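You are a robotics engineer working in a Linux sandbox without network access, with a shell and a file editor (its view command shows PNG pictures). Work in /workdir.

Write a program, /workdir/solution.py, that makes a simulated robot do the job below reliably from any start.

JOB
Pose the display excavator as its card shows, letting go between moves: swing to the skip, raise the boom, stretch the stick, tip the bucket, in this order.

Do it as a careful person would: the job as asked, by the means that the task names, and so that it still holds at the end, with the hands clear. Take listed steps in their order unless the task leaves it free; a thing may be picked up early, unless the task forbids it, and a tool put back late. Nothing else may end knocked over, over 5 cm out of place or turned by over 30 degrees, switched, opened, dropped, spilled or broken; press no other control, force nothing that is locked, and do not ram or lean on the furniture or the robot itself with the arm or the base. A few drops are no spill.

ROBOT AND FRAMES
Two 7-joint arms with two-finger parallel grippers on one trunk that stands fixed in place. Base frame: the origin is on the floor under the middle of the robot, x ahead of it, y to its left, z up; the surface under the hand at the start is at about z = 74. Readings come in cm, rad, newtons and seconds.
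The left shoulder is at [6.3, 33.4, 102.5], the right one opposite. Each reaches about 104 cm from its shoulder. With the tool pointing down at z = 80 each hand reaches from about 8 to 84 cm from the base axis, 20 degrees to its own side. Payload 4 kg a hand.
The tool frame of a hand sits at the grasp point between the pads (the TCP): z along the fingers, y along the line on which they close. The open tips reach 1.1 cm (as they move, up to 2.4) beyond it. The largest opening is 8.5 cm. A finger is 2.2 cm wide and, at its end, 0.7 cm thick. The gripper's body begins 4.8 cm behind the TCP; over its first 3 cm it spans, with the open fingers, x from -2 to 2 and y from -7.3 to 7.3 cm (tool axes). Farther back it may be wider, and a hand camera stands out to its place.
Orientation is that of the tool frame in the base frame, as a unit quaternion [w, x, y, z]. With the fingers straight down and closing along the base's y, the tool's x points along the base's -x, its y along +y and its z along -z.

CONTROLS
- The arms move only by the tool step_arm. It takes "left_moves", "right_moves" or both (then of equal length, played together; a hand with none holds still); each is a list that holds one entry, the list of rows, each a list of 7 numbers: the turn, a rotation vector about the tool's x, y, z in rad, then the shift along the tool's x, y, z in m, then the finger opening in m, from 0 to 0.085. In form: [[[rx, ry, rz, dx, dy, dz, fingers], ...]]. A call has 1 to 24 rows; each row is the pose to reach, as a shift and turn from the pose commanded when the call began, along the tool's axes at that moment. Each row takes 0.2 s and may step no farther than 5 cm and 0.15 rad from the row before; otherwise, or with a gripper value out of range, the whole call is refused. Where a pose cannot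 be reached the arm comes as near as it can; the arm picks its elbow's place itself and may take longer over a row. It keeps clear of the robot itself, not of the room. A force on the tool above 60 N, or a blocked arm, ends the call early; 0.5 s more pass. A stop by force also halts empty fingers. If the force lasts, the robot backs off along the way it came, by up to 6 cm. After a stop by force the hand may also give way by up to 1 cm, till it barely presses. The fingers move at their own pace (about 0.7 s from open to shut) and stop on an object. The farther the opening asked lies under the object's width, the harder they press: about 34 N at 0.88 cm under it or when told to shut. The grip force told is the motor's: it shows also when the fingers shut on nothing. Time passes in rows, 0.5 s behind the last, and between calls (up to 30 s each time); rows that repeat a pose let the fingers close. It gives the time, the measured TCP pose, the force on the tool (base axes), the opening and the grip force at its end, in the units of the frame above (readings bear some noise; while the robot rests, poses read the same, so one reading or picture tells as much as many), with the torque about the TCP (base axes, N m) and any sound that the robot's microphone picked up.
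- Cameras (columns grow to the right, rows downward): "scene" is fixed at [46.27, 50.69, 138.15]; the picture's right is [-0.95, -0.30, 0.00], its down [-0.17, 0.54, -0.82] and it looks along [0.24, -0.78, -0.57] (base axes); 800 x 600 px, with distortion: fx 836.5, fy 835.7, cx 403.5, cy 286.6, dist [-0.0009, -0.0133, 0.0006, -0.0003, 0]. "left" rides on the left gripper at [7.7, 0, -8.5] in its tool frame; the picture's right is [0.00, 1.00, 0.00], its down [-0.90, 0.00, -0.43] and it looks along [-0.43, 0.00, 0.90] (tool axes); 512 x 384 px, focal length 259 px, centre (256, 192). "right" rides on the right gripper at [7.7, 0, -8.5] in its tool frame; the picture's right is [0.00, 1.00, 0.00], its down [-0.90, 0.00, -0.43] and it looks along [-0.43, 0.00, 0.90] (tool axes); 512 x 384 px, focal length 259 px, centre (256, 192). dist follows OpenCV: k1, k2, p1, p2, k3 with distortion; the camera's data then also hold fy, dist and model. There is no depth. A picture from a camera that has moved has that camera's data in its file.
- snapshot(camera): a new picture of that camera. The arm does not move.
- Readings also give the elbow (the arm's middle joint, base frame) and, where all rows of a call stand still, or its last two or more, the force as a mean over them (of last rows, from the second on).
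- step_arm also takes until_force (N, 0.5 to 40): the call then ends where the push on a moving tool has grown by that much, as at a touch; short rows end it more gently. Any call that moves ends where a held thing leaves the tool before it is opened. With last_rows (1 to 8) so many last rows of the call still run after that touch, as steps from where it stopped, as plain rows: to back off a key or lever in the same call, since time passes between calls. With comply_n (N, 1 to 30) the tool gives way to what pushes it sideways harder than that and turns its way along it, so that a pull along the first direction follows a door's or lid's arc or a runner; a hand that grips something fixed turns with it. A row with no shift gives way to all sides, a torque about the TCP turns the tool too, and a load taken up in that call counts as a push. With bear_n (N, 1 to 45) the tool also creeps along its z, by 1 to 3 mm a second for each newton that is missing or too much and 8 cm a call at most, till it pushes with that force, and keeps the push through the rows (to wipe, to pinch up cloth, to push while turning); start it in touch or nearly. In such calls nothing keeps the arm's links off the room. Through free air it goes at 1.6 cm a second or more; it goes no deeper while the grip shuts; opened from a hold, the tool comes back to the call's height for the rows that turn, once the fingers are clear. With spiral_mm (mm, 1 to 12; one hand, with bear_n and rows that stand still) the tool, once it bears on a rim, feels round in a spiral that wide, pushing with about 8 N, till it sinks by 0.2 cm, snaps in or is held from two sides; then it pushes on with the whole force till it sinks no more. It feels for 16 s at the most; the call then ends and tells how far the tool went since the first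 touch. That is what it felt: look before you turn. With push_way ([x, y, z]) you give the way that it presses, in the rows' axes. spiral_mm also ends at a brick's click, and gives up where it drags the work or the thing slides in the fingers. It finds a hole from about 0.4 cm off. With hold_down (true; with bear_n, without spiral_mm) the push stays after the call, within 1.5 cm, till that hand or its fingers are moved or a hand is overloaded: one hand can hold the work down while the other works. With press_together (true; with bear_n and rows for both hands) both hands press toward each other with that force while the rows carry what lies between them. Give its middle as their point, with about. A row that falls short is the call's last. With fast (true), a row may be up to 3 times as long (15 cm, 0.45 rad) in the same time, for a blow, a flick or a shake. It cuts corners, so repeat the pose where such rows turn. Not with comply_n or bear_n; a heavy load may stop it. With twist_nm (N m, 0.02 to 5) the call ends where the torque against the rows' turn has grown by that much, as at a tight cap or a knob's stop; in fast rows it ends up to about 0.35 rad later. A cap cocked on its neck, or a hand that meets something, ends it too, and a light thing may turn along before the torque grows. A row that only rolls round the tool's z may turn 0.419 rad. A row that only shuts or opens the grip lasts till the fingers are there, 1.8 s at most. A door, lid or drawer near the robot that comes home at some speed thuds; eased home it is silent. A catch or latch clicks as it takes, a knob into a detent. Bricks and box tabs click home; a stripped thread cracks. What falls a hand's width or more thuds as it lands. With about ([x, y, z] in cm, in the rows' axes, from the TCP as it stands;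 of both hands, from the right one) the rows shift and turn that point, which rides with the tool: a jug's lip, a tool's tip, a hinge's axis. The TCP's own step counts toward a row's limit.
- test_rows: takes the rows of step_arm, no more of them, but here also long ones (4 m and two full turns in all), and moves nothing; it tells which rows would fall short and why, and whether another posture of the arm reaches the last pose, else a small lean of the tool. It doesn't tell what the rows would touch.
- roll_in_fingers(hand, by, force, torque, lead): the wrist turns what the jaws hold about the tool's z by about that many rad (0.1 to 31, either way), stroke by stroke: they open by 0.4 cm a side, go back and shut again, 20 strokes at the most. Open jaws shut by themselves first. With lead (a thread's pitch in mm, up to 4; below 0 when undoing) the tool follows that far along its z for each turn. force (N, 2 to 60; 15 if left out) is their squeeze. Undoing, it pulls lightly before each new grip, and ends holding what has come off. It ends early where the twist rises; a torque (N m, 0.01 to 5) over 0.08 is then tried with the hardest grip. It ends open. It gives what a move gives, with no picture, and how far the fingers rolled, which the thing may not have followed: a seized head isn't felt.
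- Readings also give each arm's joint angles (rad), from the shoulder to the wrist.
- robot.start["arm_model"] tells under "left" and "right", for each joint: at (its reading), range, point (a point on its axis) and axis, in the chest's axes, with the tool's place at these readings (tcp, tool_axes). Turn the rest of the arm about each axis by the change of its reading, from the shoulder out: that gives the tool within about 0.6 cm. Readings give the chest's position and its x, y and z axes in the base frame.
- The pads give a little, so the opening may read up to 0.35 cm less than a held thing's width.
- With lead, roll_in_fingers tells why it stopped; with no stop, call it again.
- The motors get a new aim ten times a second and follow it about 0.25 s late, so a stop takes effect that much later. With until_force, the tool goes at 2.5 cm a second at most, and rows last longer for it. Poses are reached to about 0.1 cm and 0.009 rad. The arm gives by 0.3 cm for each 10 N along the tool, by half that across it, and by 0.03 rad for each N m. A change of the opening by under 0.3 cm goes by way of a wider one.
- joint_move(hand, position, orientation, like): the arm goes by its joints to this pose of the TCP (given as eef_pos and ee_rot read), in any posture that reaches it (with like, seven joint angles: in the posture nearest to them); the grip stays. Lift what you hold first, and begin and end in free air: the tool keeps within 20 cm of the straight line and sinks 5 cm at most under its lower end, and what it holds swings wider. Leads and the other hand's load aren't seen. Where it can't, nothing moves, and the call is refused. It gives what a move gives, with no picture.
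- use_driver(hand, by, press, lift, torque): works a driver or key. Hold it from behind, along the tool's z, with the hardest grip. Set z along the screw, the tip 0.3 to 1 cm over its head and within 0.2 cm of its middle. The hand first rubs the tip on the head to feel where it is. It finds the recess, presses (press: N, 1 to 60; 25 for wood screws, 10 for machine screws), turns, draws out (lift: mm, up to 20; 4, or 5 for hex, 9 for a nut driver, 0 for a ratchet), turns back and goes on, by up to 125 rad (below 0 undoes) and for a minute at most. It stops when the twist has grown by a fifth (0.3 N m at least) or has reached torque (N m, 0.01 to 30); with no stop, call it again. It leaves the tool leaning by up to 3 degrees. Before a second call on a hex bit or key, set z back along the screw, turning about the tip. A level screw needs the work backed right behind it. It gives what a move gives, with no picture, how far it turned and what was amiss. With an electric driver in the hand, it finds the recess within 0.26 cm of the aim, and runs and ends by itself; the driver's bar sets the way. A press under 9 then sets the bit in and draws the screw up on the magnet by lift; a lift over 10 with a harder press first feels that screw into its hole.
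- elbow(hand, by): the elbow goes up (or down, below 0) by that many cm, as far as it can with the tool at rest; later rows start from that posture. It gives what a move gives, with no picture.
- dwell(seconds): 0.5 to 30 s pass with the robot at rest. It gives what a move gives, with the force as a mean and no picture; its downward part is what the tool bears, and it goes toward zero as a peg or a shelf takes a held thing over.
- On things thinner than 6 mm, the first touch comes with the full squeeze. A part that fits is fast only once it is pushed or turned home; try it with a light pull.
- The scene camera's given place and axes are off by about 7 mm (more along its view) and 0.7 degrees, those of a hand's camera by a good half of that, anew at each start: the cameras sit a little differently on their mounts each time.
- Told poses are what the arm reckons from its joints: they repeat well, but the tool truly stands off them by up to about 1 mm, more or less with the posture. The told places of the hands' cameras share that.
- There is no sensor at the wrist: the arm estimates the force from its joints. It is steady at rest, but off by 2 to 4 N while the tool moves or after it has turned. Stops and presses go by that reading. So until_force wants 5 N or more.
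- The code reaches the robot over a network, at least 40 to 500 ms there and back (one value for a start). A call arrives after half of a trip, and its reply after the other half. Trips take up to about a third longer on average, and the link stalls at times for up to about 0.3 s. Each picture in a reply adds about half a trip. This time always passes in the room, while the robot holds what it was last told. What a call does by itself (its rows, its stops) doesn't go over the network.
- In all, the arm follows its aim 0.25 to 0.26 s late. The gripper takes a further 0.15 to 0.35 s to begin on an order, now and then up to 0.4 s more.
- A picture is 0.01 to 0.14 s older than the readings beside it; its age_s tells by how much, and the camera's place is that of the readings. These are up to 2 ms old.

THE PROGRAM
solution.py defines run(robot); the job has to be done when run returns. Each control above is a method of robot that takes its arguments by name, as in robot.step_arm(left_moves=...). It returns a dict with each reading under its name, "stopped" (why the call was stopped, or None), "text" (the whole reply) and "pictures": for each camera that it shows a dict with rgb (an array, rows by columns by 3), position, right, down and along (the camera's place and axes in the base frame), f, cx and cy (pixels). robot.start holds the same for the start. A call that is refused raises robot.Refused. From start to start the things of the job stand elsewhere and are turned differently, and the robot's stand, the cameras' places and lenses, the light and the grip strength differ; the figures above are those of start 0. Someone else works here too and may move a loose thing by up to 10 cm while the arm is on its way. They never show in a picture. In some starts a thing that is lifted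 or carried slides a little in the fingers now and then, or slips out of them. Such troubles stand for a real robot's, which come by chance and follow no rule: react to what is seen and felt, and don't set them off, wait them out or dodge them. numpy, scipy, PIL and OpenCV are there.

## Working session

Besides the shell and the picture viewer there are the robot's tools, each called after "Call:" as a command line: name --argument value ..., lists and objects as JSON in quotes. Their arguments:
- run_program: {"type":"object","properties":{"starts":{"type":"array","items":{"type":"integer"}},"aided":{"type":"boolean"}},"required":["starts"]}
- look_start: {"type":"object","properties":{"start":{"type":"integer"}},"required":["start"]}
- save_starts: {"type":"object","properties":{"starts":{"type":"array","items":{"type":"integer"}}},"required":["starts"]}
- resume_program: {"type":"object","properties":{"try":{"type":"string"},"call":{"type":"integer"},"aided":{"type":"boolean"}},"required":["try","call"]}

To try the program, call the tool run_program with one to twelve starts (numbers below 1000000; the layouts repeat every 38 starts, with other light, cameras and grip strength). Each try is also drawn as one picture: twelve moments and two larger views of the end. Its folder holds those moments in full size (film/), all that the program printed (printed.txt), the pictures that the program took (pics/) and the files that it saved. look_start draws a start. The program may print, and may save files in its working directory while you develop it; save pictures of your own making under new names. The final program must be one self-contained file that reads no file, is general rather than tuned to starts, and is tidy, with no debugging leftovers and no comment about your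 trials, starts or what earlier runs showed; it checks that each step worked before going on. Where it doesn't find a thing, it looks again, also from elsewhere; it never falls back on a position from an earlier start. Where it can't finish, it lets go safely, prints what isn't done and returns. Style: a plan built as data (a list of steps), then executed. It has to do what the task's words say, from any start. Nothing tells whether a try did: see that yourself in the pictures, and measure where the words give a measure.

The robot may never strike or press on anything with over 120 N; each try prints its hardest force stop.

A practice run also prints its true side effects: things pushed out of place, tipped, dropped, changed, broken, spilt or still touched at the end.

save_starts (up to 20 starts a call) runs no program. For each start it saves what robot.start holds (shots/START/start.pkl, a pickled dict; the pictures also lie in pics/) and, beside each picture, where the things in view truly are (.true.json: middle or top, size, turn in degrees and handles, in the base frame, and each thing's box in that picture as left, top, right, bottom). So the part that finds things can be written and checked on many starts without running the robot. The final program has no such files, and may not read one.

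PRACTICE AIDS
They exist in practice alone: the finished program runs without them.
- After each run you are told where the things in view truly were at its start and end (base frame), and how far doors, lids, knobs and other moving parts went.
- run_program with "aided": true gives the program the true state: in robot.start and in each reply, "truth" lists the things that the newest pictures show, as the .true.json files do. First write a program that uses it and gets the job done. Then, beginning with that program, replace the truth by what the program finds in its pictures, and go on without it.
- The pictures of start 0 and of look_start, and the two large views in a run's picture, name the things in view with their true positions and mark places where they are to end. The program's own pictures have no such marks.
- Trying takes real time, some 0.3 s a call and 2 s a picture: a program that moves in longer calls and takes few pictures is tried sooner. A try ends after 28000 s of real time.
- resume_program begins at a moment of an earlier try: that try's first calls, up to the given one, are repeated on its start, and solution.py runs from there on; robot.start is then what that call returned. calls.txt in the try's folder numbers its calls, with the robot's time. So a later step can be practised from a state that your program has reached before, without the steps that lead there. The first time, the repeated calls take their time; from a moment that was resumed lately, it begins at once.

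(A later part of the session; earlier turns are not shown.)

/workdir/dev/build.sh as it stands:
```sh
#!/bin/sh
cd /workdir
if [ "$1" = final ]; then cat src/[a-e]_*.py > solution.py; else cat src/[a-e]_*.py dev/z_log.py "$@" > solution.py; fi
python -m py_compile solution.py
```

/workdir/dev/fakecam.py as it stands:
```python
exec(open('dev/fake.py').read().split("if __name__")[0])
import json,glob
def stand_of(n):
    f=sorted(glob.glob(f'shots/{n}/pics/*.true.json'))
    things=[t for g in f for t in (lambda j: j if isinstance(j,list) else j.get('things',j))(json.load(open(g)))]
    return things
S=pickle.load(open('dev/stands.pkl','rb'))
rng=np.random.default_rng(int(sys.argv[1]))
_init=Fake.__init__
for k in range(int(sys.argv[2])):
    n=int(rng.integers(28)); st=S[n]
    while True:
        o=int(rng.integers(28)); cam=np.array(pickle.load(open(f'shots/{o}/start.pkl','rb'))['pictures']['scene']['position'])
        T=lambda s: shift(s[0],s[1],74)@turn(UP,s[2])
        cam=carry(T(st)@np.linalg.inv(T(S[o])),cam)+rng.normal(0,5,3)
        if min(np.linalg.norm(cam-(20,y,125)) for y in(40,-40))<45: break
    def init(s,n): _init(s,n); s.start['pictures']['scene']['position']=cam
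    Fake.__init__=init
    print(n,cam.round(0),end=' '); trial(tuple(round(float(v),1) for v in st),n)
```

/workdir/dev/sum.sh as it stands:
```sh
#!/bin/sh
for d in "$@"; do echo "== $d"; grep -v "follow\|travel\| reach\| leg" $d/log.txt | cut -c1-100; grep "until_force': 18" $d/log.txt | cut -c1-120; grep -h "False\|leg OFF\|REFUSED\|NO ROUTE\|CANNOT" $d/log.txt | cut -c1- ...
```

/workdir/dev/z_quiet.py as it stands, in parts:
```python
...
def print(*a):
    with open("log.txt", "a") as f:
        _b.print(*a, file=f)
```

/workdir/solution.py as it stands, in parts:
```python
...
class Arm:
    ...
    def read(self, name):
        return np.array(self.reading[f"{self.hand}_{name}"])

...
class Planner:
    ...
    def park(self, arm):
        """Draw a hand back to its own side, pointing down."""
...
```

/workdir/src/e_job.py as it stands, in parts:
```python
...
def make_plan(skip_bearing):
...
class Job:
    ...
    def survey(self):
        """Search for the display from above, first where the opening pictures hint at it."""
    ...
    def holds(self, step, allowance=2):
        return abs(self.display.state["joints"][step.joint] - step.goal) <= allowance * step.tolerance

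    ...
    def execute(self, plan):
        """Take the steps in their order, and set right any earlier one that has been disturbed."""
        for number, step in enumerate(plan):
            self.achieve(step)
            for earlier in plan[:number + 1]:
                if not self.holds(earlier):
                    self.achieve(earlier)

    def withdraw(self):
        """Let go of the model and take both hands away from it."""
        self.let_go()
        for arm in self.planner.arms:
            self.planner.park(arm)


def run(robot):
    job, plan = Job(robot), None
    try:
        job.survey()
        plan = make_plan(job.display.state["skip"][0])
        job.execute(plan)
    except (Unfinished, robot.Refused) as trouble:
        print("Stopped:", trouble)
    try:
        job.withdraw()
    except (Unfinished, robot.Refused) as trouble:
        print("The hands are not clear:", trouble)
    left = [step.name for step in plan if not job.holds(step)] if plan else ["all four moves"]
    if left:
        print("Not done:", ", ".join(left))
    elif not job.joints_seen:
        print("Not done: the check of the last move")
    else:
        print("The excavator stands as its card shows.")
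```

Call:
run_program --starts '[1,25,7]'

```text
start 1: the program ran to its end; ended at 221 s after 86 calls; force stops 0; side effects: none; picture: runs/013_start1/film.png
truly, at the start (base frame, cm): yellow hose middle [34.2, 66.2, 74.3]; blue hose middle [31.4, 69.0, 74.3]; yellow hose end middle [44.6, 76.5, 74.6], turned -45.0 degrees; model cab middle [56.5, 45.3, 81.8], turned to -0.0 degrees (shut -15.0, open 75.0); blue hose end middle [41.6, 79.5, 74.6], turned -45.0 degrees; white hose middle [28.1, 72.3, 74.3]; yellow hose end middle [24.0, 55.8, 74.6], turned -45.0 degrees; white hose end middle [38.6, 82.5, 74.6], turned -45.0 degrees; green hose middle [25.3, 75.1, 74.3]; blue hose end middle [20.9, 58.8, 74.6], turned -45.0 degrees; pose card middle [70.2, 62.8, 85.7], turned -40.0 degrees; green hose end middle [35.5, 85.6, 74.6], turned -45.0 degrees; white hose end middle [17.9, 61.9, 74.6], turned -45.0 degrees; model boom ram rod middle [59.0, 37.0, 84.7], turned to 0.0 degrees (shut -120.0, open 120.0); model boom ram barrel middle [58.9, 37.4, 83.9], turned to -0.0 degrees (shut -120.0, open 120.0); model stick ram rod middle [62.9, 25.7, 92.0], turned to 41.4 degrees (shut -120.0, open 120.0)
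truly, at the end (base frame, cm): yellow hose end middle [24.0, 55.8, 74.6], turned -45.0 degrees; blue hose end middle [20.9, 58.8, 74.6], turned -45.0 degrees; white hose end middle [17.9, 61.9, 74.6], turned -45.0 degrees; yellow hose middle [34.2, 66.2, 74.3]; blue hose middle [31.4, 69.0, 74.3]; green hose end middle [14.8, 64.9, 74.6], turned -45.0 degrees; white hose middle [28.1, 72.3, 74.3]; model cab middle [54.6, 44.0, 81.8], turned to 50.5 degrees (shut -15.0, open 75.0); green hose middle [25.3, 75.1, 74.3]; model stick ram barrel middle [63.6, 40.2, 95.3], turned to -9.6 degrees (shut -120.0, open 120.0); model boom middle [62.5, 40.6, 90.2], turned to 26.0 degrees (shut 0.0, open 26.0); model boom ram rod middle [60.9, 41.2, 86.2], turned to -1.1 degrees (shut -120.0, open 120.0); model boom ram barrel middle [60.8, 41.2, 84.3], turned to 24.9 degrees (shut -120.0, open 120.0); yellow hose end middle [44.6, 76.5, 74.6], turned -45.0 degrees; blue hose end middle [41.6, 79.5, 74.6], turned -45.0 degrees
truly, parts that move: model cab turns from -15 (shut) to 75 (open) degrees: -0 at the start, -0.2 to 50.7 on the way, 50.5 at the end; model boom ram rod turns from -120 (shut) to 120 (open) degrees: 0 at the start, -1.1 to 0 on the way, -1.1 at the end; model boom ram barrel turns from -120 (shut) to 120 (open) degrees: -0 at the start, -0 to 24.9 on the way, 24.9 at the end; model stick ram rod turns from -120 (shut) to 120 (open) degrees: 41.4 at the start, -49.6 to 41.5 on the way, -49.6 at the end; model stick turns from -45 (shut) to 40 (open) degrees: -45 at the start, -45 to 40 on the way, 40 at the end; model bucket ram barrel turns from -120 (shut) to 120 (open) degrees: -2.7 at the start, -2.8 to 1 on the way, 0 at the end; model stick ram barrel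 turns from -120 (shut) to 120 (open) degrees: -3.5 at the start, -9.6 to -0 on the way, -9.6 at the end; model bucket ram rod turns from -120 (shut) to 120 (open) degrees: 67.3 at the start, -0 to 67.3 on the way, 0 at the end
The excavator stands as its card shows.

start 25: the program ran to its end; ended at 225 s after 89 calls; force stops 0; side effects: none; picture: runs/013_start25/film.png
truly, at the start (base frame, cm): model stick ram rod middle [47.6, -16.3, 92.0], turned to 41.4 degrees (shut -120.0, open 120.0); model stick middle [47.8, -16.0, 87.0], turned to -45.0 degrees (shut -45.0, open 40.0); model stick ram barrel middle [50.0, -11.4, 91.9], turned to -3.5 degrees (shut -120.0, open 120.0); model bucket ram barrel middle [47.2, -17.1, 85.2], turned to -2.7 degrees (shut -120.0, open 120.0); model bucket ram rod middle [48.2, -15.2, 82.6], turned to 67.3 degrees (shut -120.0, open 120.0); model cab middle [57.0, 2.1, 81.8], turned to -0.0 degrees (shut -15.0, open 75.0); model boom middle [51.5, -8.4, 87.6], turned to -0.0 degrees (shut 0.0, open 26.0); model boom ram rod middle [52.9, -5.5, 84.7], turned to 0.0 degrees (shut -120.0, open 120.0); model boom ram barrel middle [53.1, -5.2, 83.9], turned to -0.0 degrees (shut -120.0, open 120.0); model bucket middle [50.3, -10.8, 81.5], turned to 70.0 degrees (shut 0.0, open 70.0); yellow hose end middle [41.4, 32.5, 74.6], turned -90.0 degrees; blue hose end middle [41.4, 36.8, 74.6], turned -90.0 degrees; yellow hose middle [56.0, 32.7, 74.3]; blue hose middle [56.0, 36.6, 74.3]; white hose end middle [41.4, 41.1, 74.6], turned -90.0 degrees; folded teal t-shirt middle [33.5, -56.5, 77.1], turned -89.0 degrees
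truly, at the end (base frame, cm): folded teal t-shirt middle [33.5, -56.5, 77.1], turned -89.0 degrees; folded teal t-shirt middle [34.4, -56.0, 75.0], turned -91.0 degrees
truly, parts that move: model stick ram rod turns from -120 (shut) to 120 (open) degrees: 41.4 at the start, -49.6 to 41.4 on the way, -49.6 at the end; model stick turns from -45 (shut) to 40 (open) degrees: -45 at the start, -45 to 40 on the way, 40 at the end; model stick ram barrel turns from -120 (shut) to 120 (open) degrees: -3.5 at the start, -9.6 to 0.1 on the way, -9.6 at the end; model bucket ram barrel turns from -120 (shut) to 120 (open) degrees: -2.7 at the start, -2.8 to 1 on the way, 0 at the end; model bucket ram rod turns from -120 (shut) to 120 (open) degrees: 67.3 at the start, -0 to 67.3 on the way, 0 at the end; model cab turns from -15 (shut) to 75 (open) degrees: -0 at the start, -0.3 to 50.2 on the way, 49.5 at the end; model boom turns from 0 (shut) to 26 (open) degrees: -0 at the start, -0 to 26 on the way, 26 at the end; model boom ram rod turns from -120 (shut) to 120 (open) degrees: 0 at the start, -1.1 to 0 on the way, -1.1 at the end
The excavator stands as its card shows.

start 7: the program ran to its end; ended at 224 s after 93 calls; force stops 0; side effects: none; picture: runs/013_start7/film.png
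truly, at the start (base frame, cm): model stick ram rod middle [52.6, -26.3, 92.0], turned to 41.4 degrees (shut -120.0, open 120.0); model stick middle [52.8, -26.1, 87.0], turned to -45.0 degrees (shut -45.0, open 40.0); model bucket ram barrel middle [52.2, -27.2, 85.2], turned to -2.7 degrees (shut -120.0, open 120.0); model cab middle [62.0, -7.9, 81.8], turned to -0.0 degrees (shut -15.0, open 75.0); model stick ram barrel middle [55.0, -21.5, 91.9], turned to -3.5 degrees (shut -120.0, open 120.0); model boom ram rod middle [57.9, -15.5, 84.7], turned to 0.0 degrees (shut -120.0, open 120.0); model boom ram barrel middle [58.1, -15.2, 83.9], turned to -0.0 degrees (shut -120.0, open 120.0); model boom middle [56.5, -18.5, 87.6], turned to -0.0 degrees (shut 0.0, open 26.0); yellow hose end middle [46.4, 22.5, 74.6], turned -90.0 degrees; yellow hose middle [61.0, 22.7, 74.3]; model bucket middle [55.3, -20.8, 81.5], turned to 70.0 degrees (shut 0.0, open 70.0); blue hose end middle [46.4, 26.8, 74.6], turned -90.0 degrees; blue hose middle [61.0, 26.6, 74.3]; white hose end middle [46.4, 31.1, 74.6], turned -90.0 degrees; white hose middle [61.0, 31.3, 74.3]; folded teal t-shirt middle [38.5, -66.5, 77.1], turned -89.0 degrees
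truly, at the end (base frame, cm): folded teal t-shirt middle [38.5, -66.5, 77.1], turned -89.0 degrees; folded teal t-shirt middle [39.3, -66.0, 75.0], turned -91.0 degrees
truly, parts that move: model stick ram rod turns from -120 (shut) to 120 (open) degrees: 41.4 at the start, -49.6 to 41.4 on the way, -49.6 at the end; model stick turns from -45 (shut) to 40 (open) degrees: -45 at the start, -45 to 40 on the way, 40 at the end; model bucket ram barrel turns from -120 (shut) to 120 (open) degrees: -2.7 at the start, -2.8 to 1 on the way, 0 at the end; model cab turns from -15 (shut) to 75 (open) degrees: -0 at the start, -0.3 to 50.2 on the way, 49.9 at the end; model stick ram barrel turns from -120 (shut) to 120 (open) degrees: -3.5 at the start, -9.6 to 0.1 on the way, -9.6 at the end; model boom ram rod turns from -120 (shut) to 120 (open) degrees: 0 at the start, -1.1 to 0 on the way, -1.1 at the end; model boom ram barrel turns from -120 (shut) to 120 (open) degrees: -0 at the start, -0 to 24.9 on the way, 24.9 at the end; model boom turns from 0 (shut) to 26 (open) degrees: -0 at the start, -0 to 26 on the way, 26 at the end
The excavator stands as its card shows.
```

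```bash
cd /workdir; dev/sum.sh runs/013_*; echo; grep -B3 "until_force': 18" runs/013_start25/log.txt | cut -c1-130
```

```text
== runs/013_start1
LOCATE 0.58 [ 57.88  41.88  74.   288.48]
LOCATE 0.82 [ 56.26  42.87  74.   288.52]
MEASURE True [-0.01  0.01  0.08  0.14] [0.84 0.73 0.8  0.8  0.77 0.97 0.82] [ 56.94  42.65  74.07 28
MOVED swing to the skip [(10, 0)]
MEASURE True [50.69  0.01  0.08  0.61] [0.85 0.8  0.91 0.8  0.46 0.97 0.82] [ 56.94  42.65  74.07 28
MOVED raise the boom [(10, 0)]
MEASURE True [50.01 25.98  0.32 -1.06] [0.84 0.77 0.83 0.79 0.47 1.   0.83] [ 56.94  42.65  74.07 28
MOVED stretch the stick [(24, 0)]
MEASURE True [50.08 26.04 85.15 -1.01] [0.83 0.71 0.79 0.86 0.47 0.96 0.81] [ 56.94  42.65  74.07 28
MOVED tip the bucket [(20, 0)]
MEASURE True [50.36 26.07 85.1  68.68] [0.85 0.77 0.8  0.79 0.44 0.96 0.83] [ 56.94  42.65  74.07 28
    follow 26 {'until_force': 18} True left 58.1 F [-2.1 -2.9  1.9] w 1.8 g 16.5 gap [0.04 0.01] slack 0.42 None []
    follow 14 {'until_force': 18} True left 104.7 F [ 7.9 -0.7 -4.3] w 1.8 g 17.1 gap [0.41 0.01] slack 0.75 None []
    follow 44 {'until_force': 18} True left 149.9 F [  2.4  -1.1 -11.9] w 3.24 g 12.8 gap [0.3  0.01] slack 0.67 None []
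    follow 38 {'until_force': 18} True left 195.7 F [ 0.4  0.1 -2.8] w 3.84 g 18.7 gap [0.21 0.01] slack 0.77 None []
== runs/013_start25
LOCATE 0.6 [ 55.38   0.38  74.   244.96]
LOCATE 0.82 [ 54.88   0.12  74.   244.48]
MEASURE True [-0.11 -0.06  0.14  0.07] [0.82 0.75 0.86 0.91 0.9  0.95 0.98] [ 55.47  -0.27  74.03 24
MOVED swing to the skip [(10, 0)]
MEASURE True [50.16  0.01  0.11  1.17] [0.86 0.79 0.91 0.85 0.5  0.97 0.81] [ 55.47  -0.27  74.03 24
MOVED raise the boom [(10, 0)]
MEASURE True [49.18 26.03  0.26 -1.08] [0.86 0.77 0.85 0.88 0.48 1.   0.83] [ 55.47  -0.27  74.03 24
MOVED stretch the stick [(24, 0)]
MEASURE True [49.35 25.98 85.13 -0.61] [0.85 0.74 0.87 0.91 0.47 1.   0.84] [ 55.47  -0.27  74.03 24
MOVED tip the bucket [(20, 0)]
MEASURE True [49.35 26.07 85.21 68.16] [0.84 0.74 0.9  0.86 0.51 1.   0.81] [ 55.47  -0.27  74.03 24
    follow 26 {'until_force': 18} True left 58.2 F [-1.9 -0.4  0.3] w 1.8 g 11.5 gap [0.02 0.  ] slack 0.59 None []
    follow 14 {'until_force': 18} True left 97.3 F [ 2.1 -5.9 -2.2] w 1.8 g 11.8 gap [0.45 0.01] slack 1.05 None []
    follow 45 {'until_force': 18} True left 144.8 F [-0.7  0.6 -6.7] w 3.24 g 9.2 gap [0.25 0.01] slack 0.52 None []
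    follow 38 {'until_force': 18} True left 195.9 F [-2.9 -0.3 -3.7] w 3.83 g 13.2 gap [0.19 0.01] slack 0.89 None []
== runs/013_start7
LOCATE 0.81 [ 61.12  -9.38  74.   242.48]
LOCATE 0.89 [ 60.5 -10.   74.  245. ]
MEASURE True [ 0.03 -0.01  0.03  0.88] [0.83 0.76 0.89 0.85 0.92 0.94 0.96] [ 60.38 -10.21  74.04 24
MOVED swing to the skip [(10, 0)]
MEASURE True [50.22 -0.01  0.06  0.75] [0.87 0.75 0.91 0.74 0.38 0.97 0.81] [ 60.38 -10.21  74.04 24
MOVED raise the boom [(10, 0)]
MEASURE True [49.47 25.88  0.22 -1.04] [0.83 0.73 0.77 0.83 0.45 1.   0.86] [ 60.38 -10.21  74.04 24
MOVED stretch the stick [(0, 15)]
MEASURE True [49.75 25.9  85.11  0.4 ] [0.83 0.72 0.85 0.8  0.42 1.   0.86] [ 60.38 -10.21  74.04 24
MOVED tip the bucket [(0, 0)]
MEASURE True [49.73 25.95 85.38 68.29] [0.83 0.72 0.86 0.85 0.42 1.   0.8 ] [ 60.38 -10.21  74.04 24
    follow 26 {'until_force': 18} True right 61.0 F [-1.6  0.1  0.1] w 1.82 g 14.8 gap [0.05 0.  ] slack 0.85 None []
    follow 15 {'until_force': 18} True right 100.6 F [ 5.9 -5.3 -5.2] w 1.82 g 15.1 gap [0.51 0.01] slack 0.78 None []
    follow 45 {'until_force': 18} True right 152.0 F [  1.4   0.4 -13.4] w 3.33 g 12.5 gap [0.21 0.01] slack 0.37 None [
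    follow 37 {'until_force': 18} True right 198.7 F [ 0.8 -2.2 -1.1] w 3.83 g 16.3 gap [0.08 0.01] slack 0.40 None []

    follow 21 {'until_force': 8} True left 47.8 F [-1.1 -0.1  0.2] w 4.52 g 0.0 gap [0.07 0.  ] slack 0.70 None []
    follow 4 {} True left 49.9 F [-1.4 -0.4  0.3] w 1.8 g 7.6 gap [0.03 0.  ] slack 0.70 None []
    follow 4 {} True left 51.5 F [-1.5 -0.2  0.6] w 1.8 g 10.8 gap [0.03 0.  ] slack 0.70 None []
    follow 26 {'until_force': 18} True left 58.2 F [-1.9 -0.4  0.3] w 1.8 g 11.5 gap [0.02 0.  ] slack 0.59 None []
--
    follow 21 {'until_force': 8} True left 90.0 F [ 0.4 -0.4  0.2] w 4.48 g 0.1 gap [0.13 0.  ] slack 0.59 None []
    follow 4 {} True left 92.1 F [ 0.8 -0.8  0.1] w 1.8 g 8.0 gap [0.1 0. ] slack 0.59 None []
    follow 4 {} True left 93.6 F [ 0.5 -0.3  2.5] w 1.8 g 12.1 gap [0.1 0. ] slack 0.59 None []
    follow 14 {'until_force': 18} True left 97.3 F [ 2.1 -5.9 -2.2] w 1.8 g 11.8 gap [0.45 0.01] slack 1.05 None []
--
    follow 11 {'until_force': 8} True left 130.7 F [-1.1 -0.6  0.4] w 4.48 g 0.1 gap [0.06 0.01] slack 0.41 None []
    follow 4 {} True left 132.6 F [-1.4 -0.4  0.5] w 3.24 g 5.7 gap [0.07 0.01] slack 0.41 None []
    follow 4 {} True left 134.3 F [-2.3  1.4  0.3] w 3.24 g 9.2 gap [0.05 0.01] slack 0.41 None []
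    follow 45 {'until_force': 18} True left 144.8 F [-0.7  0.6 -6.7] w 3.24 g 9.2 gap [0.25 0.01] slack 0.52 None []
--
    follow 12 {'until_force': 8} True left 182.7 F [-0.7 -0.4 -0.2] w 5.44 g 0.1 gap [0.14 0.  ] slack 0.53 None []
    follow 4 {} True left 185.3 F [ 0.6 -2.3 -0.5] w 3.8 g 7.7 gap [0.13 0.01] slack 0.52 None []
    follow 4 {} True left 186.9 F [ 0.2 -1.8 -0.3] w 3.8 g 11.2 gap [0.13 0.01] slack 0.54 None []
    follow 38 {'until_force': 18} True left 195.9 F [-2.9 -0.3 -3.7] w 3.83 g 13.2 gap [0.19 0.01] slack 0.89 None []
```

View /workdir/runs/013_start7/film.png

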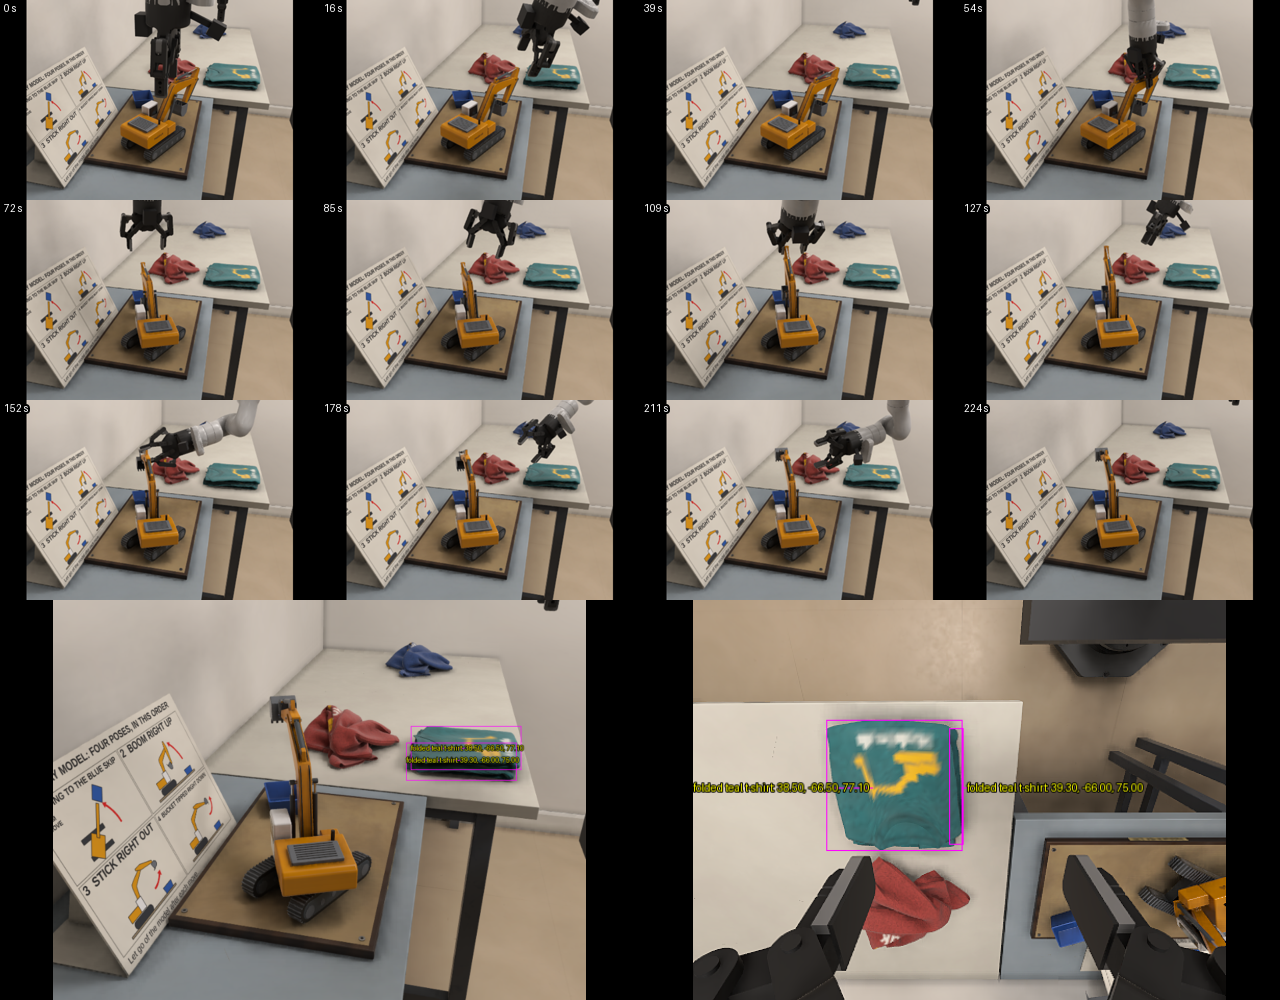

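```bash
cd /workdir; python - <<'E'
p='src/e_job.py'; s=open(p).read()
old=s[s.index('def run(robot):'):]
new='''def run(robot):
    job, plan = Job(robot), []
    try:
        job.survey()
        plan = make_plan(job.display.state["skip"][0])
        job.execute(plan)
    except (Unfinished, robot.Refused) as trouble:
        print("Stopped:", trouble)
    try:
        job.withdraw()
    except (Unfinished, robot.Refused) as trouble:
        print("The hands are not clear:", trouble)
    job.report(plan)
'''
s=s.replace(old,new)
s=s.replace('''            self.planner.park(arm)


def run''','''            self.planner.park(arm)

    def report(self, plan):
        """Print which steps hold and which are not done."""
        if not plan:
            print("Not done: any of the four moves")
        for step in plan:
            print(f"{'Done' if self.holds(step) else 'Not done'}: {step.name},",
                  f"at {self.display.state['joints'][step.joint]:.1f} of {step.goal:.1f} degrees")
        if plan and not self.joints_seen:
            print("Not done: the check of the last move")


def run''')
open(p,'w').write(s)
E
dev/build.sh final; python -m pyflakes solution.py 2>&1 | head; awk 'length>120{print FILENAME": "FNR": "length}' solution.py; grep -n -i "truth\|debug\|_log\|open(\|start [0-9]\|trial" solution.py; wc -l solution.py; tail -42 solution.py; timeout 200 python dev/fakecam.py 5 1; cp solution.py dev/solution_final1.py; md5sum solution.py
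```

```text
python3.13: No module named pyflakes
322:        trials = np.tile(self.state["joints"], (len(angles), 1))
323:        trials[:, link] = angles
324:        self.state["joints"] = max(trials, key=lambda trial: self.agreement(views, 1.5, joints=trial)[link])
859 solution.py
                raise Unfinished(f"{ATTEMPTS} attempts to {step.name} fell short")
            self.move(step, tried)
            self.inspect()

    def execute(self, plan):
        """Take the steps in their order, and set right any earlier one that has been disturbed."""
        for number, step in enumerate(plan):
            self.achieve(step)
            for earlier in plan[:number + 1]:
                if not self.holds(earlier):
                    self.achieve(earlier)

    def withdraw(self):
        """Let go of the model and take both hands away from it."""
        self.let_go()
        for arm in self.planner.arms:
            self.planner.park(arm)

    def report(self, plan):
        """Print which steps hold and which are not done."""
        if not plan:
            print("Not done: any of the four moves")
        for step in plan:
            print(f"{'Done' if self.holds(step) else 'Not done'}: {step.name},",
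                  f"at {self.display.state['joints'][step.joint]:.1f} of {step.goal:.1f} degrees")
        if plan and not self.joints_seen:
            print("Not done: the check of the last move")


def run(robot):
    job, plan = Job(robot), []
    try:
        job.survey()
        plan = make_plan(job.display.state["skip"][0])
        job.execute(plan)
    except (Unfinished, robot.Refused) as trouble:
        print("Stopped:", trouble)
    try:
        job.withdraw()
    except (Unfinished, robot.Refused) as trouble:
        print("The hands are not clear:", trouble)
    job.report(plan)
18 [ 36.  51. 141.] (60.5, -5.2, 244.0) Done: swing to the skip, at 50.4 of 50.0 degrees
Done: raise the boom, at 26.0 of 26.0 degrees
Done: stretch the stick, at 85.0 of 85.0 degrees
Done: tip the bucket, at 70.0 of 70.0 degrees
      l1 l1 l0 [l(20, 0)0.40] l1 [l(20, 0)0.40] l7 [l(12, 0)0.29] l1 [r(0, 0)0.25] r1 82 33
90d63dcfc63c73cac7027f95a8223752  solution.py
```

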